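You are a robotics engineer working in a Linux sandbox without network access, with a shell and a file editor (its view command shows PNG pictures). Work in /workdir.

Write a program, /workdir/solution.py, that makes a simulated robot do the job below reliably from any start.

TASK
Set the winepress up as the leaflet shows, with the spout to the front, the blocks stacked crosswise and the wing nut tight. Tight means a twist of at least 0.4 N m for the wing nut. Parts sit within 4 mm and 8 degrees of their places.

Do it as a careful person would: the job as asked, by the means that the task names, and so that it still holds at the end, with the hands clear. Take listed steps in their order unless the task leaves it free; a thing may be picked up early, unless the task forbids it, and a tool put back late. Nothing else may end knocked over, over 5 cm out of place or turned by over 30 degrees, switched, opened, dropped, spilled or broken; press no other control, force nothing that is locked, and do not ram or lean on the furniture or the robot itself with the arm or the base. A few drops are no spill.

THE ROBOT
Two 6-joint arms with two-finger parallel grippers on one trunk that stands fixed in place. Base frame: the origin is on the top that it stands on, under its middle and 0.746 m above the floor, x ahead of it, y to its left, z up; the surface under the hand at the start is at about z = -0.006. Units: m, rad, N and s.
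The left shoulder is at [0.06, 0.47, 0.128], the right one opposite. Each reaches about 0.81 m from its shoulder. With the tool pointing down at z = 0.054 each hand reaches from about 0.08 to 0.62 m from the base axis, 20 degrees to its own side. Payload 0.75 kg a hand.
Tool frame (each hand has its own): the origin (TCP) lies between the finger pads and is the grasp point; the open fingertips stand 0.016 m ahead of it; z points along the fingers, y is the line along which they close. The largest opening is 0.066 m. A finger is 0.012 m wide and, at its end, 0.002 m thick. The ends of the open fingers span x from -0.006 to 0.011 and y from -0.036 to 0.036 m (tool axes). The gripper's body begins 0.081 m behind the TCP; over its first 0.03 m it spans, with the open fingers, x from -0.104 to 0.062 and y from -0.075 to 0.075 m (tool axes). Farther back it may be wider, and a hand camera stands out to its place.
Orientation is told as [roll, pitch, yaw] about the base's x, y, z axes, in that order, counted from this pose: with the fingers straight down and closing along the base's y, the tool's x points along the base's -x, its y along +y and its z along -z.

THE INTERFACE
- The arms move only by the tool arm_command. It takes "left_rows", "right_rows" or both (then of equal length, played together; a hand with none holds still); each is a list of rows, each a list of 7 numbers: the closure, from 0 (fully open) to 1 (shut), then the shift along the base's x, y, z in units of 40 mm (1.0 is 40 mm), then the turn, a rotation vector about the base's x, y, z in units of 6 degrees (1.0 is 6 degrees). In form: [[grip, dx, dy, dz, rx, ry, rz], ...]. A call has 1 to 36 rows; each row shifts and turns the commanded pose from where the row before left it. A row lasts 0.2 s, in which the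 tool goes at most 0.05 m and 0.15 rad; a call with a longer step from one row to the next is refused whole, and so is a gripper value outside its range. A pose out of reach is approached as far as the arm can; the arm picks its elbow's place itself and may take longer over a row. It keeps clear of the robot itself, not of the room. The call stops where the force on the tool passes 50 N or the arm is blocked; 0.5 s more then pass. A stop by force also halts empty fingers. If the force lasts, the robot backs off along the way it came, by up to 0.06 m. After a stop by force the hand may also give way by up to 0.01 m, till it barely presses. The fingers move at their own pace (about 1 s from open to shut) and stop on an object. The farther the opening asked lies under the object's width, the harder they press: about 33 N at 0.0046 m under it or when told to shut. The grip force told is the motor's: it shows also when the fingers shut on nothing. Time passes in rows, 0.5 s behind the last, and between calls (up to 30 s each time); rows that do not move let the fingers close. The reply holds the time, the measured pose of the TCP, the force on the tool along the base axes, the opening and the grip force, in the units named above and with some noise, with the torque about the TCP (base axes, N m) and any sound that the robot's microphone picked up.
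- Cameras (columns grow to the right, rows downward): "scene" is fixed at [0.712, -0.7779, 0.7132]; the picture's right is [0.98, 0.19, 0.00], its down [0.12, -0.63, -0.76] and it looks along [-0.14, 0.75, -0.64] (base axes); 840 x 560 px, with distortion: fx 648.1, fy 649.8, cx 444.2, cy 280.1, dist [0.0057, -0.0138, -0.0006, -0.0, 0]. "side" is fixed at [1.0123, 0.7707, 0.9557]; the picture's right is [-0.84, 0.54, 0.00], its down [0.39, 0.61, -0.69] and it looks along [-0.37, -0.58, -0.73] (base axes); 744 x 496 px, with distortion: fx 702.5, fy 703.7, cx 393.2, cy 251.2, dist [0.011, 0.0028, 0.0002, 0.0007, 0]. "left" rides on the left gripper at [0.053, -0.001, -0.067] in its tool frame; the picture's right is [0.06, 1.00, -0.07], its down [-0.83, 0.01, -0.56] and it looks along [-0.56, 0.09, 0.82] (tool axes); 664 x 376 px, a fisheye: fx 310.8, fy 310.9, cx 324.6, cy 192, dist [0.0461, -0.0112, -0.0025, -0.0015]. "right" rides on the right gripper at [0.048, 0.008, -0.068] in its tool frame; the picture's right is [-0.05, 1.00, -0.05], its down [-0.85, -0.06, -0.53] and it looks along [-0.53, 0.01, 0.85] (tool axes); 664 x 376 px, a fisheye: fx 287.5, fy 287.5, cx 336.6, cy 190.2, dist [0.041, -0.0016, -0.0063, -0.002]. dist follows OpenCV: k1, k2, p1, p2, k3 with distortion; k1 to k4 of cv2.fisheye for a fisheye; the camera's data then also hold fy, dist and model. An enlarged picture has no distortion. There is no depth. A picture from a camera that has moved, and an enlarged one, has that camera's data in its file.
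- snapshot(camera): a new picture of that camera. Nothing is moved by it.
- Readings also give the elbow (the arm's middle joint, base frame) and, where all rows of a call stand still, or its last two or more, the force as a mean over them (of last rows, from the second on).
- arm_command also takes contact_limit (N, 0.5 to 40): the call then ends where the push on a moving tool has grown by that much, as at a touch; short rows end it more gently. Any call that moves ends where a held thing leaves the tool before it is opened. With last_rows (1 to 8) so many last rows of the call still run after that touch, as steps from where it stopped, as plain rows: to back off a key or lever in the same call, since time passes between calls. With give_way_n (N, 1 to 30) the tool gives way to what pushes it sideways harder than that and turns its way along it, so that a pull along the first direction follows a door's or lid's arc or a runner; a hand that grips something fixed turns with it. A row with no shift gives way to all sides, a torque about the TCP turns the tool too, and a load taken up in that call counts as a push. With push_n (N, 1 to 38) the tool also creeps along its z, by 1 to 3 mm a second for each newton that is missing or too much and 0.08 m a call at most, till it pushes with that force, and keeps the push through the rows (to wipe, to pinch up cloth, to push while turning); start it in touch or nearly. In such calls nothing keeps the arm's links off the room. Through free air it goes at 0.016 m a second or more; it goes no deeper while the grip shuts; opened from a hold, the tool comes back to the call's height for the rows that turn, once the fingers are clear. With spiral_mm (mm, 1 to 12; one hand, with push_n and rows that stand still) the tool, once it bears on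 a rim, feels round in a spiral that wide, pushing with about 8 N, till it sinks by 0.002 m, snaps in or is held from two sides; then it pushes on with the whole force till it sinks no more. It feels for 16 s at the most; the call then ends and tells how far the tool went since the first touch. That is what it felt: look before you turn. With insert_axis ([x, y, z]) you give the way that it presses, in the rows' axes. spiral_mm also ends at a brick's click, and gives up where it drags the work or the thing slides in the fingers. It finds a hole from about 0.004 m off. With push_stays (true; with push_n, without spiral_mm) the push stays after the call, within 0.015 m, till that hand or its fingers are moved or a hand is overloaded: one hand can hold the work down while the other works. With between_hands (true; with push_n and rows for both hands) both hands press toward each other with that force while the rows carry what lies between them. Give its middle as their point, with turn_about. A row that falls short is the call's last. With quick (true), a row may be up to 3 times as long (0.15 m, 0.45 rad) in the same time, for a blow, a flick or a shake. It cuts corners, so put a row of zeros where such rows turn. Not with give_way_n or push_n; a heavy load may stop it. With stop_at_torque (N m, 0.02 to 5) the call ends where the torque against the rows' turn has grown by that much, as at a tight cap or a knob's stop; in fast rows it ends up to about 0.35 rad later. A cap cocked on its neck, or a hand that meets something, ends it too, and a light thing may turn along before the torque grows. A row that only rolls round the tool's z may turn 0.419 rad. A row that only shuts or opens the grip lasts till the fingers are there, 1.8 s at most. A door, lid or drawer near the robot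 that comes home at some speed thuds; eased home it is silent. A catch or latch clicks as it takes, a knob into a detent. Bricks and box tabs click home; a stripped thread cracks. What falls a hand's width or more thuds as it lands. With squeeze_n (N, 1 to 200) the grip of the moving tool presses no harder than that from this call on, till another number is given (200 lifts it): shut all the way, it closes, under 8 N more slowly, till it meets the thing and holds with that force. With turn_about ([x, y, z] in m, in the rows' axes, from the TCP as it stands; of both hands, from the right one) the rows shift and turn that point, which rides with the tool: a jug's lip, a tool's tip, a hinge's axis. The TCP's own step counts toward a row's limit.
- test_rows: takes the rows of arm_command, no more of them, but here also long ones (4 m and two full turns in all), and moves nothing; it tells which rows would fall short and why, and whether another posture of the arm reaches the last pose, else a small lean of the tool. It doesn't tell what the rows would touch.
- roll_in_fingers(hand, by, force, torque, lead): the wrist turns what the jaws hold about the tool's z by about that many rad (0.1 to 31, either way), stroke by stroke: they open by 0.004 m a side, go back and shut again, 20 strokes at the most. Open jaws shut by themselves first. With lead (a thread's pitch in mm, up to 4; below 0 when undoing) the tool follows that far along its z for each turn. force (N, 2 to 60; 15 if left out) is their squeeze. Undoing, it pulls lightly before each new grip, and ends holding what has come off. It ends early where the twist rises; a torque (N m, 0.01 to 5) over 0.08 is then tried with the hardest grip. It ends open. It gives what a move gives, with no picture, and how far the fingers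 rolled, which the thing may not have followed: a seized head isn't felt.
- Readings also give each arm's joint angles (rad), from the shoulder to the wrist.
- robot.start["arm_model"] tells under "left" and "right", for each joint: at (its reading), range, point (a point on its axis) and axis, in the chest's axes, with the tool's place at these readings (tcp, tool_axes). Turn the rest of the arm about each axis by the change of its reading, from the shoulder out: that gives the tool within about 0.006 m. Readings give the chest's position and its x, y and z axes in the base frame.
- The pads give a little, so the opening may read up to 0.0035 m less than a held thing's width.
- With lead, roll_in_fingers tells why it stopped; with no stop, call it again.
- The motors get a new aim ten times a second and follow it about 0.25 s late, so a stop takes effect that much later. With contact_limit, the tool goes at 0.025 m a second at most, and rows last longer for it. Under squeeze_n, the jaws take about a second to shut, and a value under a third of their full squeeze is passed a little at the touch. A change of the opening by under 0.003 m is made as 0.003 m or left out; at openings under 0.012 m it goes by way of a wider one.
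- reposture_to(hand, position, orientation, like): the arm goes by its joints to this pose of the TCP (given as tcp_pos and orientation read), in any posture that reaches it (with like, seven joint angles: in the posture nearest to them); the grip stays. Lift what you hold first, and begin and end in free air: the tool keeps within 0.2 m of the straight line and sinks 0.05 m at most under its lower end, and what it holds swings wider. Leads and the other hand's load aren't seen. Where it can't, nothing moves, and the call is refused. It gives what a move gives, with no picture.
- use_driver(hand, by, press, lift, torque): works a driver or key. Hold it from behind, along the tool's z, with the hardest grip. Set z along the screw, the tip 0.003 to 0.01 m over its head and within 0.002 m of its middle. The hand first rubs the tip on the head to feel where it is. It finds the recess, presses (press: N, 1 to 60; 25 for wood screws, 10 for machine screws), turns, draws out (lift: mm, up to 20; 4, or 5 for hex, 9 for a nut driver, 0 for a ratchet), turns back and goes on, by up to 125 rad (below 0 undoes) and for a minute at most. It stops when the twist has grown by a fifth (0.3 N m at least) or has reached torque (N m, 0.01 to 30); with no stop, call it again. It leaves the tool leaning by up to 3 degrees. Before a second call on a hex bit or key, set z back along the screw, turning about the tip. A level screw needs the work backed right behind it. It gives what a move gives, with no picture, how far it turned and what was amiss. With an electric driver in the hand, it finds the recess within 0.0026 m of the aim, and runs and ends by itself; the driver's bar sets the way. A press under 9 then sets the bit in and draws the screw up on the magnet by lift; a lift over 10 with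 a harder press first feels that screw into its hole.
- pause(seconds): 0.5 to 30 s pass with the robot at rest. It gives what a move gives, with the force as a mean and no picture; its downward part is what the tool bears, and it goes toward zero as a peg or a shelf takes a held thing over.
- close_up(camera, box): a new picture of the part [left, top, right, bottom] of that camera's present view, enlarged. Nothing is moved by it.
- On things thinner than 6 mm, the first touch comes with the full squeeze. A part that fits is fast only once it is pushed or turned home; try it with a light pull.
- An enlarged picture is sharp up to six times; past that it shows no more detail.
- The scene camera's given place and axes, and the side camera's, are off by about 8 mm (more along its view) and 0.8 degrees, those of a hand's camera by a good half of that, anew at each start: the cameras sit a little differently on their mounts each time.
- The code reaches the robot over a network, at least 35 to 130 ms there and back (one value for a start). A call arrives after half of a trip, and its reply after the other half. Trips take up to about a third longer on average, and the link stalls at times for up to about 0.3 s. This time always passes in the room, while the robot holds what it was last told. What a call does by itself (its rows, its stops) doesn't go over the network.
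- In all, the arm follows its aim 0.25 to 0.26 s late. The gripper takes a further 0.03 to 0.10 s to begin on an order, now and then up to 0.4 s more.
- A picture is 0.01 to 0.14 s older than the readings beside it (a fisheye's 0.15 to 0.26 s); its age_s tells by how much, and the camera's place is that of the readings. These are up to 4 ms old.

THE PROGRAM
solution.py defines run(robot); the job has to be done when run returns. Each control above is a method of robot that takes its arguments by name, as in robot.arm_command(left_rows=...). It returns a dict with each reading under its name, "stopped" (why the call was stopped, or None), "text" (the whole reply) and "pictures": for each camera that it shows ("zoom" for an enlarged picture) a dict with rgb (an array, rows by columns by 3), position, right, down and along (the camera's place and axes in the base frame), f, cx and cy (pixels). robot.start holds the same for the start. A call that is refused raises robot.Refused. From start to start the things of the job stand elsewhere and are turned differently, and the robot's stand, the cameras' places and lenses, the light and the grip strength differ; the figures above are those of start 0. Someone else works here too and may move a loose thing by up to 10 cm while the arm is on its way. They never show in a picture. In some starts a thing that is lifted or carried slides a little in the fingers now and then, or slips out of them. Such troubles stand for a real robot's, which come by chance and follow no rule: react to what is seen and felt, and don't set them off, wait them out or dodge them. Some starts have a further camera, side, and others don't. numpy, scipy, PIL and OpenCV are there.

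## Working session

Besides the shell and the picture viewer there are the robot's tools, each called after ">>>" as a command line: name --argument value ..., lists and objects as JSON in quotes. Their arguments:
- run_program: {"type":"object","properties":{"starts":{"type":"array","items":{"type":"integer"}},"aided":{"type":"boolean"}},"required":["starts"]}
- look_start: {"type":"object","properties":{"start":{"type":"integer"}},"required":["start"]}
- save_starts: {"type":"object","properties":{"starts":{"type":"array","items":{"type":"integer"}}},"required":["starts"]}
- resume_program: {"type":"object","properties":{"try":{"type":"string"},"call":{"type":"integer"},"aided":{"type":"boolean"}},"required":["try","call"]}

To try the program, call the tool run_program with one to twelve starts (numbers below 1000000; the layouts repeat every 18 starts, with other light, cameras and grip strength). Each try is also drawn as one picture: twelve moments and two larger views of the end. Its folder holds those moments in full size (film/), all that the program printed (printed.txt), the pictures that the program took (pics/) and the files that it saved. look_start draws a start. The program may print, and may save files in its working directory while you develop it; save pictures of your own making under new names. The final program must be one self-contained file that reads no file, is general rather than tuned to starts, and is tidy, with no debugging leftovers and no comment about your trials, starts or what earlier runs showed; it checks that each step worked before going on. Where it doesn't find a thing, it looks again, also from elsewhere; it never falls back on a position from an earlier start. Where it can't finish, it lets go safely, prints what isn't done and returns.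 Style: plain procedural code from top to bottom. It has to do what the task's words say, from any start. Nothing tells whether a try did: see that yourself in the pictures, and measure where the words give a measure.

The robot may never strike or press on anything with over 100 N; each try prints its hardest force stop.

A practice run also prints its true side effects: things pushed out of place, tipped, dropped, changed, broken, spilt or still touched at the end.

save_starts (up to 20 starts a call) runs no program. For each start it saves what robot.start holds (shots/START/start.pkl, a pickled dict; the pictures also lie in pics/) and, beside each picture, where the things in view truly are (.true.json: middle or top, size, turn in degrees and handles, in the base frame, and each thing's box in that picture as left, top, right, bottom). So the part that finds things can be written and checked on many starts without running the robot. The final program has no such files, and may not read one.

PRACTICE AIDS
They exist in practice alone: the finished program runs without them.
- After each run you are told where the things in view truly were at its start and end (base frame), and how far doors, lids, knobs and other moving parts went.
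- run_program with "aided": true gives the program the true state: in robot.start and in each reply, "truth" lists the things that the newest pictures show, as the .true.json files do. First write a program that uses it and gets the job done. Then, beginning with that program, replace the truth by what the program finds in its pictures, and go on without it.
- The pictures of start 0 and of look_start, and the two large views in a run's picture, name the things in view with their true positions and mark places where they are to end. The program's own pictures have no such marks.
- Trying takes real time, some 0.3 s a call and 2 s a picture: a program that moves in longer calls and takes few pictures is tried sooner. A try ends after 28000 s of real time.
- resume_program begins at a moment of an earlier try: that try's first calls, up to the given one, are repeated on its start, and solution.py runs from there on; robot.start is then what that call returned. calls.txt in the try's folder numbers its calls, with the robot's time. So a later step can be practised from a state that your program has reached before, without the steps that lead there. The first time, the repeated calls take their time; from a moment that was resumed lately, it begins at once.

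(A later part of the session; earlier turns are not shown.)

View /workdir/tmp/a.png

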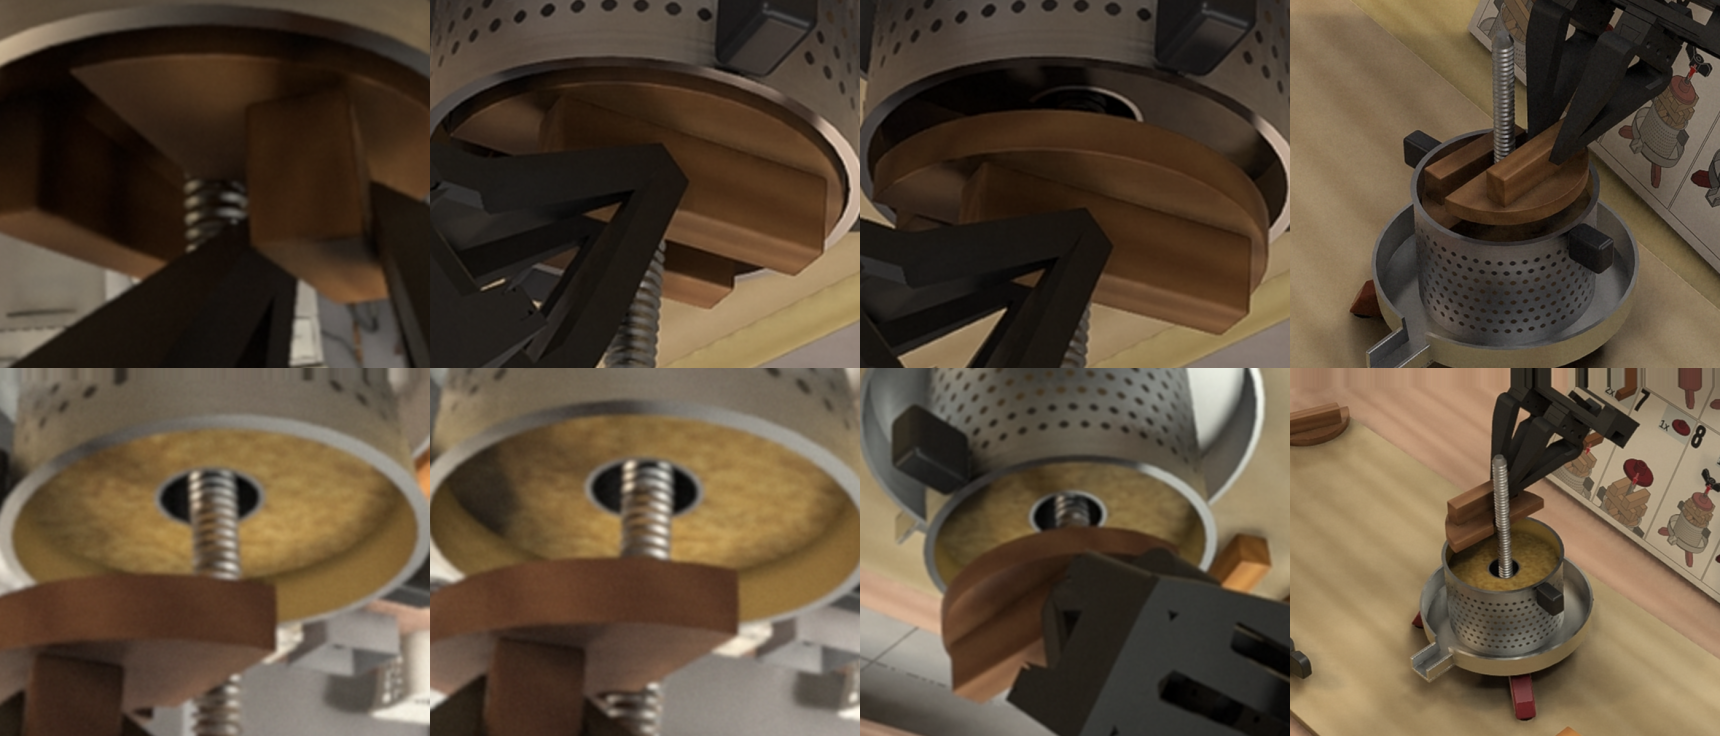

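```bash
cd /workdir && export OMP_NUM_THREADS=1 OPENBLAS_NUM_THREADS=1 && python3 dev/trace.py 050_start105 80 190 | cut -c1-150; grep "SITS.* pan\|TURN pan\|JUMP pan" runs/050_start105/log.txt | cut -c1-200; awk '{c=substr($1,2)+0} c>=60 && c<=108' runs/050_start105/log.txt | grep "pan true" | sed 's/look \([a-z]*\).*\(pan:[0-9]*\).*|/\1 \2/' | cut -c1-140; grep -n -A16 "^def agreement" src/c_vision.py | cut -d- -f2-; grep -h "SITS.* pan" runs/0[345]*/log.txt | sed 's/.*| pan true.*\] \(y[-0-9]*\) t.*\] \(y[-0-9]*\).*/\1 \2/' | sort | uniq -c
```

```text
84 left st [478.  68.] 93 pa(1,1,216 y-1)
88 left st [478.  68.] 93 pa(-0,1,198 y-1)
91 left st [478.  68.] 93 pa(2,0,155 y-1)
94 left st [478.  68.] 93 pa(0,-1,119 y0)
97 left st [478.  68.] 93 pa(1,1,79 y-1)
100 left st [478.  68.] 93 pa(0,-1,39 y0)
106 left st [478.  68.] 93 pa(1,-1,33 y-1)
122 left st [478.  67.] 94 pa(-0,-1,33 y5)
155 left st [478.  67.] 94 pa(-0,-1,33 y5) ba(-2,-4,231 y-0)
159 left st [478.  67.] 94 pa(-0,-1,33 y5) ba(1,-0,217 y-0)
163 left st [478.  67.] 94 pa(-0,-1,33 y5) ba(-0,1,197 y-0)
166 left st [478.  67.] 94 pa(-0,-1,33 y5) ba(-1,2,144 y-1)
169 left st [478.  67.] 94 pa(-0,-1,33 y5) ba(1,1,95 y-1)
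172 left st [478.  67.] 94 pa(1,-2,33 y5) ba(2,-2,43 y-1)
179 left st [478.  67.] 94 pa(-0,-1,33 y5) ba(-0,-2,37 y-0)
c61 t128 JUMP pan [-0.   0.6  0.  -0.3 -0.1  0.8]
c108 t187 TURN pan 0.0
c108 t187 SITS True pan [ 1.1  0.1  0.2 -0.   0.  -1.1] | pan true [ 0.5 -0.8 32.9] y-1 t0 err [-0.5 -0.3  0.6] y-0 t0
c181 t304 JUMP pan [ 0.1  0.  -0.  -0.   0.   6.7]
c181 t304 TURN pan 0.0
c61 t128   left pan:46 pan true [-57.7 133.8 247.9] y-33 t2 err [0.2 0.8 1.1] y0 t2
c61 t128   left pan:53 pan true [-57.7 133.8 247.9] y-33 t2 err [0.5 0.6 0.5] y-0 t2
c64 t132   left pan:56 pan true [-57.7 133.8 247.9] y-33 t2 err [0.4 0.6 0.4] y-0 t2
c71 t143   left pan:55 pan true [-54.1 135.2 245.9] y-36 t3 err [0.4 0.3 0.8] y1 t3
c74 t148   right pan:57 pan true [-54.1 135.2 245.9] y-36 t3 err [0.5 0.4 0.9] y1 t3
c78 t152   left pan:56 pan true [  1.6   0.2 241.9] y-1 t1 err [-0.3  0.4  0.8] y1 t2
c78 t152   right pan:56 pan true [  1.6   0.2 241.9] y-1 t1 err [-0.1  0.2  0.2] y1 t2
c78 t152   scene pan:60 pan true [  1.6   0.2 241.9] y-1 t1 err [-0.1  0.1  0. ] y1 t2
c86 t161   left pan:55 pan true [  0.6   1.2 215.9] y-1 t0 err [-0.3 -0.4  0.4] y1 t0
c86 t161   right pan:61 pan true [  0.6   1.2 215.9] y-1 t0 err [-0.4 -0.3  0.2] y1 t0
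c86 t161   scene pan:61 pan true [  0.6   1.2 215.9] y-1 t0 err [-0.4 -0.3  0.2] y1 t0
c89 t164   left pan:52 pan true [ -0.4   1.3 197.9] y-1 t0 err [ 0.4 -0.5  0. ] y1 t0
c89 t164   right pan:65 pan true [ -0.4   1.3 197.9] y-1 t0 err [ 0.4 -0.5  0.1] y1 t0
c92 t168   left pan:56 pan true [  1.6   0.2 154.9] y-1 t0 err [-0.3  0.  -0.5] y1 t0
c92 t168   right pan:60 pan true [  1.6   0.2 154.9] y-1 t0 err [-0.2  0.  -0.5] y1 t0
c95 t172   left pan:59 pan true [  0.3  -0.8 118.9] y0 t1 err [ 0.4 -0.6  0.2] y0 t1
c95 t172   right pan:60 pan true [  0.3  -0.8 118.9] y0 t1 err [ 0.4 -0.6  0.4] y1 t1
c98 t175   left pan:51 pan true [ 0.6  1.2 78.9] y-1 t1 err [-0.4 -0.2  0.4] y1 t1
c98 t175   right pan:68 pan true [ 0.6  1.2 78.9] y-1 t1 err [-0.5 -0.3  0.2] y1 t1
c101 t179   left pan:56 pan true [ 0.3 -0.8 38.9] y0 t0 err [0.5 0.2 0. ] y0 t0
c101 t179   right pan:69 pan true [ 0.3 -0.8 38.9] y0 t0 err [ 0.4  0.1 -0. ] y0 t0
c108 t187   left pan:42 pan true [ 0.5 -0.8 32.9] y-1 t0 err [-0.4 -0.2  0.8] y1 t0
c108 t187   right pan:70 pan true [ 0.5 -0.8 32.9] y-1 t0 err [-0.7 -0.2  0.7] y-0 t0
c108 t187   scene pan:71 pan true [ 0.5 -0.8 32.9] y-1 t0 err [-0.5 -0.3  0.6] y-0 t0
c108 t187 SITS True pan [ 1.1  0.1  0.2 -0.   0.  -1.1] | pan true [ 0.5 -0.8 32.9] y-1 t0 err [-0.5 -0.3  0.6] y-0 t0
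215:def agreement(view, name, pose, spread):
    """How much of a thing's visible edges would lie within about so many metres of the picture's, if it had this pose."""
    believed, state["belief"] = state["belief"], {**state["belief"], name: pose}
    points, along, weights, _ = visible_edges(view, [name])
    state["belief"] = believed
    if len(points) == 0:
        return 0.0
    return nearest_edges(view, *edge_pixels(view, points, along), spread * view["f"] / norm(points))[1] @ weights / (weights.sum() + 4)


def covariance_root(view, names):
    """Columns that span the doubt about how these things lie relative to the camera."""
    rows = [influence(name) - influence(eye(view["camera"])) for name in names]
    rows = np.vstack(rows + [np.eye(len(state["doubt"]))[entry("size")]])
    sizes, axes = np.linalg.eigh(rows @ state["doubt"] @ rows.T)
    return state["doubt"] @ rows.T @ axes[:, sizes > 1e-12] / np.sqrt(sizes[sizes > 1e-12])

      9 y-0 y-0
     12 y-0 y0
      1 y-1 y-0
      1 y-1 y0
     10 y-1 y1
      1 y-157 y1
      6 y0 y-0
     11 y0 y0
      1 y0 y1
      2 y1 y-0
      5 y1 y-1
```

```bash
cd /workdir && export OMP_NUM_THREADS=1 OPENBLAS_NUM_THREADS=1 && cat > tmp/t55.py <<'E'
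exec(open('/workdir/dev/off.py').read())
for d in sorted(glob.glob('runs/050_*')+glob.glob('runs/04[67]_*')+glob.glob('runs/03[89]_*'))[int(sys.argv[1])::2]:
    restore(d[5:],'end'); o=[]; last=None; L=[]
    for f in sorted(glob.glob(f'{d}/p[01]*.pkl')):
        c=int(f[-8:-4]); D=pickle.load(open(f,'rb')); state.update(D['state'])
        L+=[t['centre'][:2] for t in D['truth'] or [] if 'leaflet' in t['name']]
        key=tuple(np.r_[read_joints('left'),read_joints('right')].round(3))
        if key==last or not known(['stand']): continue
        last=key
        for h in HANDS:
            tree=obstacles(held(h)); q=read_joints(h)[None]
            x=crowding(h,q,reading(h,'finger_gap'),tree)[0]
            if x>2.5:
                tips,balls,r=room(h,q,reading(h,'finger_gap'),tree,.004); i=balls[0].argmin()
                if held(h) or r[i]>.02: o.append(f'c{c} {held(h)} {x:.0f} (tip {tips.min()*1e3:.0f} r{r[i]*1e3:.0f}:{balls[0,i]*1e3:.0f})')
    print(d[5:],'leaflet moved %.0f'%(norm(np.array(L[-1])-L[0])*1e3),*o[:9],flush=True)
E
(timeout 570 python3 tmp/t55.py 0 > tmp/f1.txt 2>&1 &); timeout 570 python3 tmp/t55.py 1 > tmp/f2.txt 2>&1; sleep 3; cat tmp/f1.txt tmp/f2.txt
```

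```text
038_start61 leaflet moved 0 c359 block 1 3 (tip 1 r10:15)
038_start66 leaflet moved 0 c35 None 9 (tip 0 r50:30) c38 None 6 (tip 1 r50:28)
038_start69 leaflet moved 0 c328 None 3 (tip 27 r22:-2)
039_start60 leaflet moved 0
039_start64 leaflet moved 0
039_start68 leaflet moved 0 c34 None 7 (tip 0 r22:48)
046_start1803 leaflet moved 0 c33 None 7 (tip 1 r22:21)
046_start1805 leaflet moved 0
046_start1848 leaflet moved 0
047_start1804 leaflet moved 0 c37 None 9 (tip 0 r22:31)
047_start1848 leaflet moved 0
047_start68 leaflet moved 0 c34 None 8 (tip 0 r22:48)
050_start100 leaflet moved 0
050_start103 leaflet moved 0
050_start106 leaflet moved 0 c228 moon 2 4 (tip 139 r55:-1)
050_start98 leaflet moved 0 c36 None 9 (tip 1 r22:19)
038_start63 leaflet moved 0
038_start67 leaflet moved 0
038_start70 leaflet moved 0 c283 None 7 (tip 55 r22:-5)
039_start62 leaflet moved 0 c35 None 9 (tip 0 r22:29)
039_start65 leaflet moved 0 c357 block 2 3 (tip 1 r22:57)
039_start71 leaflet moved 0 c33 None 9 (tip 0 r22:49) c36 None 9 (tip 0 r22:51)
046_start1804 leaflet moved 0 c37 None 8 (tip 1 r22:29)
046_start1819 leaflet moved 0
046_start1923 leaflet moved 0
047_start1819 leaflet moved 0 c1300 None 3 (tip 0 r22:55)
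047_start65 leaflet moved 0
047_start73 leaflet moved 0
050_start102 leaflet moved 0
050_start105 leaflet moved 0
050_start108 leaflet moved 56 c268 block 3 46 (tip 133 r33:-17) c272 block 3 52 (tip 129 r33:-19) c277 None 65 (tip 164 r33:-24) c281 None 28 (tip 201 r33:-22)
050_start99 leaflet moved 0
```

```bash
cd /workdir && export OMP_NUM_THREADS=1 OPENBLAS_NUM_THREADS=1 && python3 - <<'E'
def sub(p,a,b,n=1):
    s=open(p).read(); assert s.count(a)==n,(a,s.count(a)); open(p,'w').write(s.replace(a,b))
p='src/g_skills.py'
sub(p,'''def put_down(hand, pose):
''','''def placing(hand, pose):
    """The tool's pose that gives the held part this pose, unless the part has slid so far that the arm has no room there."""
    target = holding(hand, pose)
    joints = joints_for(hand, np.array([target, backed_off(target)]))
    check_reach(hand, np.isfinite(joints))
    if crowding(hand, joints, reading(hand, "finger_gap"), obstacles(held(hand))).max() > 10:
        raise Trouble(f"the {kind(held(hand))} has slid too far in the fingers")
    return target


def put_down(hand, pose):
''')
sub(p,"settle(hand, holding(hand, raised(pose, 0.006)), 0.003, 0.002)","settle(hand, placing(hand, raised(pose, 0.006)), 0.003, 0.002)")
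sub(p,"settle(hand, holding(hand, on_stand(goal, height)))","settle(hand, placing(hand, on_stand(goal, height)))")
sub(p,"name, target = held(hand), holding(hand, on_stand(goal, height))","name, target = held(hand), placing(hand, on_stand(goal, height))")
sub(p,'''    if hand is None:
        raise Trouble(f"no grip on the {kind(name)} leads to its place")
''','''    if hand is None:
        put_off(name)
        raise Trouble(f"no grip on the {kind(name)} leads to its place")
''')
sub(p,'''        state["matches"][name] = 0
        if lies_apart(name):
            del state["belief"][name]
        raise Trouble(f"the fingers did not close''','''        put_off(name)
        raise Trouble(f"the fingers did not close''')
sub(p,'''def holds(hand, name):
''','''def put_off(name):
    """Has a thing that could not be taken looked for anew, and others of its kind taken first."""
    state["missed"].append(name)
    state["matches"][name] = 0
    if lies_apart(name):
        del state["belief"][name]


def holds(hand, name):
''')
sub(p,'''    name = next(iter(begun + sorted((name for name in names if kind(name) == what), key=from_spindle)), None)
''','''    names.sort(key=lambda name: (state["missed"].count(name), from_spindle(name)))
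    name = next(iter(begun + [name for name in names if kind(name) == what]), None)
''')
sub(p,'''    follow([name for name in stack() if name in ("stand", *LOOSE_FITS)], views, JUMP * FLAT)
    if "basket" in stack():
        check_turn("basket", views)
''','''    follow([name for name in stack() if name in ("stand", "pan", *LOOSE_FITS)], views, JUMP * FLAT)
    check_turn("basket" if "basket" in stack() else "pan", views)
''')
sub('src/b_shapes.py','''placed=[], pushes=0, tried=[], closure''','''placed=[], missed=[], tried=[], pushes=0, closure''')
sub('src/g_search.py','''    for match, fitted, in_order in sorted(tried, key=lambda found: -found[0]):
''','''    for match, fitted, in_order in sorted(tried, key=lambda found: 10 * abs(found[1] - ranked[0][1])[2, 3] - found[0]):
''')
sub('src/g_search.py','''that match at least this well in these pictures."""''','''that match at least this well in these pictures, level with the stand by preference."""''')
sub('src/g_search.py','''    for score, pose, view in ranked[:8''','''    for _, pose, view in ranked[:8''')
E
sed -i 's/^discover(.block.,V,SURE_MATCH)/trial=_trial; discover("block",V,SURE_MATCH); print([(place(b)[:3,3]*1e3).round() for b in BLOCKS])/' tmp/t53.py; python3 tmp/t53.py; ls runs/050_start108/*.pkl | grep -v "/p[01]"; grep -n "dump(" dev/hooks.py | cut -c1-200; tail -12 dev/hooks.py | cut -c1-220
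```

```text
[array([586., 134.,   5.]), array([601., 245.,   5.]), array([574., 202.,   5.]), array([595., 339.,   5.])]
runs/050_start108/drives.pkl
runs/050_start108/end.pkl
runs/050_start108/recover279.pkl
runs/050_start108/recover283.pkl
runs/050_start108/recover287.pkl
runs/050_start108/recover291.pkl
runs/050_start108/recover295.pkl
runs/050_start108/recover298.pkl
runs/050_start108/recover301.pkl
runs/050_start108/recover304.pkl
runs/050_start108/recover307.pkl
runs/050_start108/rows.pkl
runs/050_start108/start.pkl
runs/050_start108/step_basket.pkl
runs/050_start108/step_lower.pkl
runs/050_start108/step_moon.pkl
runs/050_start108/step_pan.pkl
runs/050_start108/step_upper.pkl
6:def dump(name,**more):
8:    pickle.dump(dict(state=s,truth=TRUTH[0],**more),open(name+'.pkl','wb'))
18:            if n=='arm_command': pickle.dump((CALLS[0],kw,{k:v for k,v in r.items() if k not in('pictures','truth','text')},{h:held(h) for h in HANDS}),ROWS); ROWS.flush()
31:    if v: n=f"p{CALLS[0]:04d}"; cv2.imwrite(n+'.png',v['rgb'][...,::-1]); dump(n,view={k:x for k,x in v.items() if k not in('rgb','reply','across','down','directions')})
54:wrap('fill',before=lambda s:(log('STEP',s),dump('step_'+s,call=CALLS[0])))
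57:    pickle.dump({k:v for k,v in robot.start.items()},open('start.pkl','wb'))
61:    log('END wall %.0f'%(time.time()-T0)); dump('end',call=CALLS[0])
63:for _n in ('tighten',): wrap(_n,before=lambda *a,_n=_n:(log('STEP',_n),dump('step_'+_n,call=CALLS[0])))
65:def _drv(r,h,path): pickle.dump(dict(c=CALLS[0],h=h,path=np.array(path),q=read_joints(h),aim=state['aim'][h],tau=motor_torques(h),held=held(h),w=weight(h),by=[f.name for f in traceback.extract_stac
91:wrap('recover',before=lambda:(log('RECOVER'),dump('recover%d'%CALLS[0],call=CALLS[0])))
    log('SURVEY missing',[k for k in THINGS if not known([k])],'s %.3f/%.3f'%(scale(),s),(st*1e3).round(),'front %.0f'%(wrapped(heading(place('stand'))-heading(T['stand'][0]))/DEG),*o,'wall %.0f'%(time.time()-T0))
wrap('picture',lambda v,*a:SEEN.extend(TRUTH[0] or []))
for _n in ('survey','find_front','slide_between_arms'): wrap(_n,_things)
wrap('recover',before=lambda:(log('RECOVER'),dump('recover%d'%CALLS[0],call=CALLS[0])))
_loosen=loosen
def _st(): return [(t['centre'][:2],t['yaw'],t['tilt']) for t in TRUTH[0] or [] if t['name']=='winepress stand']
NT=[0]
def _nt(t): a=t[NT[0] if NT[0]<len(t) else 0:]; NT[0]=len(t); return a
for _n in ('wind','spin'): wrap(_n,lambda r,h:log('WIND',h,' '.join('%.0f'%(x*100) for x in r or [0]),int(r is not None),'gap %.1f'%((difference(place('nut'),place('plate'))[2]-.023*scale())*1e3),'yaw %.0f'%(heading(plac
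SB=[0]
wrap('slide_stand',lambda r,s:log('SLID',s*1e3,'went',mm(difference(place('stand'),SB[0])).round(),'reach',[round(float(reach_to(h,0)),3) for h in HANDS],_st()),before=lambda s:SB.__setitem__(0,place('stand')))
wrap('misplaced',lambda r:log('MISPLACED',r,stack_truth()))
```

```bash
cd /workdir && export OMP_NUM_THREADS=1 OPENBLAS_NUM_THREADS=1 && python3 - <<'E'
def sub(p,a,b,n=1):
    s=open(p).read(); assert s.count(a)==n,(a,s.count(a)); open(p,'w').write(s.replace(a,b))
p='src/g_search.py'
sub(p,"10 * abs(found[1] - ranked[0][1])[2, 3] - found[0]","10 * abs(found[1][2, 3] - board_level()) - found[0]")
sub(p,'''SHAPES[kind(name)], place("stand")[2, 3] if known(["stand"]) else 0.006''','''SHAPES[kind(name)], board_level()''')
sub(p,'''def candidates(view, name):
''','''def board_level():
    """The height of the board: that of the stand's feet, or till they are found a board's thickness over the table."""
    return place("stand")[2, 3] if known(["stand"]) else 0.006


def candidates(view, name):
''')
sub(p,"level with the stand by preference.","level with the board by preference.")
E
cat > tmp/t56.py <<'E'
exec(open('/workdir/dev/off.py').read())
n=0
for d in sorted(glob.glob('runs/0[345]*_*')):
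    if not os.path.exists(d+'/log.txt') or not os.path.exists(d+'/rows.pkl'): continue
    txt=open(d+'/log.txt').read()
    if 'STEP pan' not in txt: continue
    n+=1
    cs=[int(l.split()[0][1:]) for l in txt.splitlines() if 'STOPPED' in l and 'left the tool' in l]
    if not cs: continue
    R={c:(kw,r,h) for c,kw,r,h in rows(d[5:])}; o=[]
    for c in cs:
        kw,r,h=R[c]; hand=list(kw)[0][:-5]; name=h[hand]; tl=set()
        for cc in range(c,c+22):
            f=f'{d}/p{cc:04d}.pkl'
            if os.path.exists(f): tl|={t['tilt'] for t in pickle.load(open(f,'rb'))['truth'] or [] if name and TRUE.get(t['name'],[0])[0]==kind(name)}
        o.append(f"{name} z{r[hand+'_tcp_pos'][2]*1e3:.0f} tilt{max(tl or [-1])}")
    print(d[5:],*o,sep=' | ')
print(n)
E
python3 tmp/t56.py
```

```text
030_start55 | nut z78 tilt0 | None z32 tilt-1
030_start56 | None z20 tilt-1
030_start58 | None z22 tilt-1
038_start63 | pan z111 tilt0
038_start67 | basket z181 tilt0
046_start1805 | plate z67 tilt1
046_start1923 | pan z117 tilt0
047_start1819 | plate z103 tilt0
050_start100 | moon 1 z69 tilt14
050_start102 | block 3 z66 tilt0 | block 4 z146 tilt2 | nut z146 tilt0
050_start105 | basket z201 tilt0
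050_start106 | block 1 z50 tilt90 | block 1 z116 tilt91
42
```

```bash
cd /workdir && export OMP_NUM_THREADS=1 OPENBLAS_NUM_THREADS=1 && echo "def slide_between_arms(): pass" > dev/e17.py && python3 dev/resume.py 050_start108 p0261 dev/e17.py && python3 -c "import ast;ast.parse(open('solution.py').read())"; (timeout 2000 python3 dev/fake.py 0 1 2 3 4 5 6 7 8 9 10 11 12 13 14 15 16 17 > tmp/f3.txt 2>&1 &)
```

```text
resume at call 261
```

>>> resume_program --try "050_start108" --call 261 --aided true

```text
start 108: the program ran to its end; ended at 1252 s after 473 calls; force stops 0; side effects: none; picture: runs/051_start108/film.png
truly, at the start (base frame, m): winepress stand middle [0.538, -0.009, 0.104], turned 5.0 degrees; juice pan middle [0.444, -0.222, 0.018], turned 35.0 degrees; pulp basket middle [0.449, 0.2, 0.04], turned -92.0 degrees; half moon board middle [0.401, -0.367, 0.019], turned 171.0 degrees; half moon board middle [0.49, -0.36, 0.019], turned 34.0 degrees; press block middle [0.582, 0.139, 0.014], turned 179.0 degrees; press block middle [0.57, 0.207, 0.014], turned -11.0 degrees; press block middle [0.596, 0.25, 0.014], turned -4.0 degrees; press block middle [0.591, 0.343, 0.014], turned 160.0 degrees; pressure plate middle [0.563, 0.425, 0.012], turned 142.0 degrees; wing nut middle [0.608, -0.147, 0.021], turned -43.0 degrees; yellow t-shirt middle [0.455, 0.736, 0.026], its own corners (two of the hem, then the upper outer ends) [[0.535, 0.738, -0.005], [0.462, 0.732, -0.005], [0.409, 0.836, -0.005], [0.508, 0.658, -0.005]], the middle of its top edge [0.372, 0.761, -0.001], 21% lying open; winepress leaflet middle [0.221, 0.088, 0.126], turned 84.0 degrees; winepress work board middle [0.508, -0.005, -0.001], turned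 88.0 degrees
truly, at the end (base frame, m): winepress stand middle [0.472, 0.04, 0.104], turned -17.0 degrees; juice pan middle [0.463, 0.011, 0.049], turned -17.0 degrees; pulp basket middle [0.466, 0.022, 0.075], turned 163.0 degrees; half moon board middle [0.489, 0.016, 0.107], turned -17.0 degrees; half moon board middle [0.447, 0.029, 0.107], turned 163.0 degrees; press block middle [0.473, 0.043, 0.13], turned 165.0 degrees; press block middle [0.463, 0.003, 0.13], turned 164.0 degrees; press block middle [0.487, 0.018, 0.148], turned -106.0 degrees; press block middle [0.447, 0.028, 0.148], turned 75.0 degrees; pressure plate middle [0.467, 0.022, 0.168], turned 8.0 degrees; wing nut middle [0.467, 0.024, 0.195], turned -74.0 degrees; winepress leaflet middle [0.221, 0.088, 0.126], turned 84.0 degrees; winepress work board middle [0.507, -0.004, -0.001], turned 88.0 degrees
Mishap: no grip on the block leads to its place.
The winepress is set up, and its wing nut took 0.69 N m.
```

```bash
cd /workdir && export OMP_NUM_THREADS=1 OPENBLAS_NUM_THREADS=1; python3 dev/judge.py 051; grep -v "look\|glide\|travel\|TURN" runs/051_start108/log.txt | cut -c1-170 | head -40; grep WIND runs/051_start108/log.txt | tail -4 | cut -c1-140; cut -c1-220 tmp/f3.txt
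```

```text
051_start108 OK  pa 0.6 ba 1.4 mo 0.8 mo 2.1 lo 0.5/2 lo 2.2 up 1.2 up 1.1/2 pl 1.1 nu 1.0 gap 0.6 2005s
c261 t456 SURVEY ['board', 'leaflet', 'stand', 'pan', 'basket', 'moon 1', 'moon 2', 'block 1', 'block 2', 'block 3', 'block 4', 'plate', 'nut'] wall 486
c261 t456 STEP pan
c261 t456 STEP basket
c261 t456 STEP moon
c261 t456 STEP lower
c261 t456 PLAN 2.2 left block 3 [350.    0.1 260. ]
c261 t456  hold_out
c266 t469 JUMP block 3 [11.8 -1.5  3.   2.1 17.5  0.7]
c266 t469 PLAN 0.6 right block 3 goal
c266 t469 PICK block 3 right at [348.9   4.1 249.9] grip [-29.8   0.   10.7] tilt 45 wall 506
c273 t482   shut right 0.0174
c277 t488 PLAN 0.3 right block 3 goal
c280 t494  put_on
c285 t505  line_up
c296 t515  sinks True 2.5
c297 t517  let_go
c303 t523 SITS True block 3 [ 1.3  0.1 -0.  -0.6  0.1 -0.1] | block 3 true [  2.3 -20.2 116.6] y-179 t0 err [-0.7 -0.1 -0.2] y-0 t1
c303 t523 SITS True block 1 [ 0.1  0.6 -0.1 -0.2  0.   0.1] | block 1 true [ -0.1  20.8 116.6] y-179 t0 err [-0.2  0.3 -0.2] y0 t0
c303 t523 STEP upper
c303 t523 PLAN inf None block 2 False
c303 t523 PRINT Mishap: no grip on the block leads to its place.
c303 t523 RECOVER
c315 t543 SURVEY missing [] s 0.931/0.928 [ 2. -6.  1.] front -0 wall 603
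c318 t543 MISPLACED [] pa(0,-1 y-0) ba(1,-2 y180) mo(1,-0 y-0) mo(2,-1 y180) bl(2,-20 y-179) bl(-0,21 y-179)
c318 t543 STEP upper
c318 t543 PLAN 3.7 left block 4 goal
c320 t559 PICK block 4 left at [591.7 339.3   5.2] grip [20.5  0.  10.7] tilt 37 wall 618
c331 t577   shut left 0.0174
c332 t579  mass 0.018
c333 t579 PLAN 1.8 left block 4 goal
c333 t579  put_on
c337 t590  line_up
c347 t600  sinks True 2.5
c347 t600  let_go
c353 t607 SITS True block 4 [-0.1  0.1 -0.1 -0.1 -0.9 -0.1] | block 4 true [-20.4  -0.  135.2] y91 t0 err [-0.4 -0.2 -0.3] y-0 t1
c353 t607 PLAN 1.5 left block 2 goal
c353 t607 PICK block 2 left at [596.9 245.    5.6] grip [20.5 -0.  10.7] tilt 52 wall 681
c361 t627   shut left 0.0174
c362 t629  mass 0.018
c363 t629 PLAN 0.1 left block 2 goal
c639 t1123 WIND left 2 0 -1 -2 -0 1 0 -4 3 3 1 gap -0.3 yaw -167 [(0.195, 13.0, 0)] [([0.454, 0.03], -2.0, 0)] pa(0,-1 y-0) ba(1,-2 y180) mo
c674 t1167 WIND left 3 3 8 3 22 26 34 56 41 58 1 gap -0.5 yaw 147 [(0.195, -33.0, 0)] [([0.455, 0.03], -2.0, 0)] pa(0,-0 y-0) ba(-0,-1 y180)
c705 t1206 WIND left 3 11 48 35 31 50 69 53 1 gap -0.4 yaw 118 [(0.195, -61.0, 0)] [([0.465, 0.035], -10.0, 0)] pa(-1,-1 y-0) ba(-1,-2 y-180
c728 t1242 WIND left 0 21 45 47 86 1 gap -0.5 yaw 105 [(0.195, -74.0, 0)] [([0.472, 0.04], -17.0, 0)] pa(-0,-1 y-0) ba(-0,-1 y-180) mo(1,-0 
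0 stR52 paR45 baL45 moR52 moR52 blL37 (4.1) blL52 >R45 blL52 blL37 plL61 nuR45 OK 239 moves 105s
1 stL52 paR45 >L45 baL45 moR27 ~ moR45 moR45 >L45 blL30 blL52 blL52 blL52 plL52 (11.2) point nuR45 OK 255 moves 60s
2 stL52 paR45 baL45 moR27 ~ moR45 moR52 blL52 blL52 blL52 blL52 >R52 plL37 nuR61 OK 247 moves 80s
3 stL52 paR37 baL45 moR30 moR45 (4.2) blL27 (4.0) ~ blL52 blL37 blL37 blL45 plL45 nuR45 OK 242 moves 73s
4 stL52 paR45 baL45 moR45 >L45 (6.2) moR15 (6.2) ~ moR45 >L45 blL27 blL37 blL27 blL52 plL52 nuR52 OK 257 moves 63s
5 paR45 baL45 (5.3) moR29 ~ moR45 moR45 >L45 (6.0) blL27 (4.3) ~ blL45 blL52 blL52 (4.5) blL0 (4.2) ~ blL61 plL45 nuR45 OK 257 moves 91s
6 stL52 paR45 baL45 moR61 moR45 blL27 blL37 blL52 blL52 >R52 plL45 (4.6) point nuR52 OK 250 moves 54s
7 (4.7) (19.7) (4.7) blL52 >R52 ~ stR52 paR45 baL45 moR45 moR53 blL27 blL37 blL52 blR52 plL37 nuR52 OK 250 moves 84s
8 stL52 paR45 baL45 moR45 (4.7) moR29 (4.1) ~ moL45 (5.9) blL30 ~ blL27 blL30 (4.5) blL15 ~ blL52 blL52 plL45 nuR52 OK 264 moves 90s
9 stR52 paR37 <mo6> baL52 moR38 moR27 blL37 blL45 (5.9) blL15 (5.9) ~ blL52 >R45 blL52 >R45 plL52 nuR45 OK 255 moves 88s
10 stL52 paR45 >L45 baL45 (6.5) moR20 (4.2) ~ moR61 (4.5) moR46 >L45 blL27 blL37 blL45 blL52 plL52 nuR61 OK 260 moves 66s
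11 stL52 paR45 baL45 (5.4) moR48 >L45 moR45 >L45 blL30 <ba*5> blL52 blL52 blL52 plL37 nuR45 OK 250 moves 57s
12 stR52 paR45 baL52 moR45 >L52 moR45 >L45 blL45 blL45 >R45 blL52 blL45 <pl5> plL52 (inf) point nuR45 OK 257 moves 63s
13 (16.8) (13.2) stL52 paR45 >L45 baL45 moR53 moR53 (12.4) blL29 <pa*4> blL27 blL52 (7.0) blL15 (6.2) ~ blL52 >R61 plL52 nuR61 OK 255 moves 107s
14 stR52 paR45 baL45 moR45 moR45 blL52 blL52 blL52 (5.3) blL0 (4.9) ~ blL61 plL37 nuR45 OK 240 moves 86s
15 stL52 paR45 >L45 baL45 moR45 >L45 (6.1) moR27 (6.0) ~ moR45 >L45 moL45 (4.7) blL15 (4.0) ~ blL52 blL27 blL52 blL52 plL37 (inf) point (4.9) nuR45 OK 287 moves 96s
16 (12.7) blL52 <bl4> ~ (5.2) stR52 paR37 (4.9) baL52 (4.0) >R52 moR52 <nu5> (6.2) moR27 (6.2) ~ moR45 >L52 (7.3) blL30 (4.9) ~ blL52 blL45 >R45 blL61 blL52 >R45 plL61 nuR37 OK 298 moves 95s
17 stL52 paR45 baL45 moR53 >L45 (5.5) moR48 (4.2) >L45 blL37 blL52 blL37 blL52 plL37 nuR52 OK 255 moves 53s
```

```bash
cd /workdir && export OMP_NUM_THREADS=1 OPENBLAS_NUM_THREADS=1 && rm -rf tmp/src_bak12 && cp -r src tmp/src_bak12 && python3 build.py final && python3 tmp/unused.py; wc solution.py; python3 -c "import ast;ast.parse(open('solution.py').read())"; grep -n "open(\|pickle\|truth\|imwrite\|\.save" solution.py | head; cp solution.py tmp/final_v2.py
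```

```text
unused top: ['run']
find_leaflet unused ['score'] undefined []
147
['            print(f"Mishap: {reason}.")', '        print(f"Giving up: {trouble}.")', '        print(f"The hands are not clear: {trouble}.")', '    print(f"Not done: {\', \'.join(undone)}." if undone else f"The winepress is set up, and its wing nut took {torque:.2f} N m.")']
['def trial(name, pose, views):', 'match, fitted = trial(missing[0], pose, in_order)', 'match, fitted = trial(missing[0], best_turned(what, fitted, views) if what in ("stand", "basket", "pan") else fitted, in_order)', 'tried.append(trial("leaflet", ranked[0], views))']
  2145  13216 104231 solution.py
```

```bash
cd /workdir && cat dev/jtext.py; ls src; wc -l src/*
```

```text
# jtext.py FILE: lines "start: x y z yaw; ..." in the order stand pan basket moon moon block*4 plate nut
import sys,json,glob
src=open('/workdir/dev/judge.py').read().split("if __name__")[0]; exec(src)
NAMES=['winepress stand','juice pan','pulp basket']+['half moon board']*2+['press block']*4+['pressure plate','wing nut']
def scale_of(n):
    for f in glob.glob(f'/workdir/shots/{n%18}/pics/*.true.json'):
        for t in json.load(open(f))['things']:
            if t['name']=='winepress stand': return t['size'][2]/.2145
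for line in open(sys.argv[1]):
    n,rest=line.split(':'); v=[list(map(float,p.split())) for p in rest.split(';')]
    s=scale_of(int(n)); print(n,f'{s:.3f}',judge([dict(name=a,centre=b[:3],yaw=b[3],tilt=0) for a,b in zip(NAMES,v)],s))
a_geometry.py
b_shapes.py
c_vision.py
e_motion.py
f_plan.py
g_search.py
g_skills.py
h_nut.py
z_run.py
   152 src/a_geometry.py
   311 src/b_shapes.py
   261 src/c_vision.py
   247 src/e_motion.py
   198 src/f_plan.py
   180 src/g_search.py
   413 src/g_skills.py
   227 src/h_nut.py
   156 src/z_run.py
  2145 total
```

```bash
cd /workdir && cmp solution.py tmp/final_v2.py && tail -n 160 solution.py
```

```text
        raise Trouble("the nut has not come down to the plate")
    return sorted(torques)[-2]


# ---------------------------------------------------------------- the job

# For each round of looking: how far ahead and how far to its own side each hand goes.
OVERVIEWS = (((0.39, 0.17), (0.39, 0.42)), ((0.42, 0.29), (0.41, 0.54)), ((0.31, 0.13), (0.33, 0.35)))
JOB = {"pan": "the pan", "basket": "the basket", "moon": "the half moons", "lower": "the lower blocks",
       "upper": "the upper blocks", "plate": "the plate", "nut": "the wing nut"}


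def overviews(spots):
    """Pictures of the board from above, taken by the free hands."""
    views = []
    for hand in HANDS:
        for ahead, aside in spots:
            pose = frame((ahead, np.sign(SHOULDER[hand][1]) * aside, 0.28)) @ pointing(0, 4 * DEG)
            joints = joints_for(hand, pose)
            if not held(hand) and np.isfinite(strain(joints, 0)) and arms_apart(hand, joints[None], read_joints(other(hand))) > 0.05:
                travel(hand, pose)
                open_to(hand, FULL_OPENING)
                views.append(picture(hand))
    return views


def find_things(near, far):
    """Finds what is missing. The things that show best from far serve to tell where the near pictures were taken."""
    present, first = state["reply"], not known(["stand"])
    for what in ("stand", "basket", "pan", "block") if first else ():
        discover(what, far, 0.55)
    for view in near:
        note(view["reply"])
        learn(view)
    for name in known(PARTS) if first else ():
        del state["belief"][name]
    for what in SEARCHES:
        discover(what, near + far, SURE_MATCH)
    note(present)


def survey():
    """Looks over the table, from other places each round, until all things are found."""
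    for spots in OVERVIEWS:
        if len(known()) == len(THINGS):
            return
        near = overviews(spots)
        far = list(filter(None, [picture("scene", np.array([0.5, aside, 0.02]), 0.22) for aside in (-0.3, 0, 0.3)]))
        find_things(near, far)
        if known(["stand"]) and len(known(THINGS[:2])) < 2:
            views = [picture("scene")] + near
            for hand in HANDS:
                stand_by(hand, [tool(other(hand))])
                views.append(picture(hand))
            present = state["reply"]
            find_board(views[1:] + far)
            find_leaflet(views)
            note(present)
    for name in THINGS[2::-1]:
        if not known([name]):
            raise Trouble(f"the {name} is not to be found")


def find_front():
    """Turns the stand's axes so that the FRONT label lies along -y. Where two gaps have no label, it is in the third."""
    seen = [np.full(3, np.nan)]
    for swing in (0, 15, 30):
        for hand in HANDS:
            stand_by(hand, [tool(other(hand))], swing * DEG)
        views = filter(None, [picture(camera, middle_of("stand"), 0.12) for camera in (*HANDS, "scene")])
        views = [view for view in views if learn(view).get("stand", 0) >= GOOD_MATCH]
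        check_places(HANDS[0])
        check_turn("stand", views)
        seen += [paleness(view) for view in views]
        pale = np.ma.median(np.ma.masked_invalid(seen), 0).filled(1.35)
        if pale.max() - np.median(pale) > 0.12:
            state["belief"]["stand"] = place("stand") @ about(Z, pale.argmax() * 120 * DEG)
            return
    raise Trouble("the stand's front does not show")


def let_fall(name):
    """Supposes that a part which has left the fingers lies on whatever was below it."""
    hand_over(name, None)
    tree = obstacles(name, "stand")
    while clearance(apply(place(name), skin(name)), tree, 0.003).min() > 0.0015:
        state["belief"][name] = raised(place(name), -0.0015)
    loosen([name], JUMP, middle_of(name))


def recover():
    """After a mishap: shuns the last grip, frees the hands, and finds what is no longer where it was."""
    state["tried"] += state["tried"][-1:]
    for hand in HANDS:
        name = held(hand)
        if name and holds(hand, name):
            continue
        if name:
            let_fall(name)
        if state["closure"][hand] == 1:
            open_to(hand, reading(hand, "finger_gap") + 0.012)
        if least_room(hand, read_joints(hand)[None], FULL_OPENING, obstacles())[0] < 0.006:
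            back_off(hand)
        if name and not sees(name, hand, other(hand), "scene"):
            del state["belief"][name]
    survey()
    if state["seats"] and "nut" not in stack():
        unseat(misplaced())


def attempt(step, *arguments):
    """Does a step. After a mishap it puts things in order and tries again, a few times."""
    for count in range(10):
        try:
            if count:
                recover()
            return step(*arguments)
        except (Trouble, state["robot"].Refused) as trouble:
            reason = str(trouble)
            print(f"Mishap: {reason}.")
    raise Trouble(reason)


def withdraw():
    for name in known([held(hand) for hand in HANDS]):
        move_aside(name, place("stand")[:3, 3])
    for hand in HANDS if known(["stand"]) else ():
        stand_by(hand, [tool(other(hand))])


def left_undone(torque):
    """What is not as the leaflet shows."""
    if state["seats"]:
        for name in misplaced():
            del state["seats"][name]
    return [f"{what} in place" for step, what in JOB.items() if vacant(step)] + ([] if torque > TIGHT else ["the wing nut tight"])


def run(robot):
    begin(robot)
    for hand in HANDS:
        fit(prepared(state["lenses"][hand], hand), fingers(hand))
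    torque = 0.0
    try:
        attempt(survey)
        attempt(slide_between_arms)
        attempt(find_front)
        for step, what in JOB.items():
            attempt(fill, step)
            if vacant(step):
                raise Trouble(f"{what} will not sit right")
        torque = attempt(tighten)
    except Trouble as trouble:
        print(f"Giving up: {trouble}.")
    try:
        attempt(withdraw)
    except Trouble as trouble:
        print(f"The hands are not clear: {trouble}.")
    undone = left_undone(torque)
    print(f"Not done: {', '.join(undone)}." if undone else f"The winepress is set up, and its wing nut took {torque:.2f} N m.")
```

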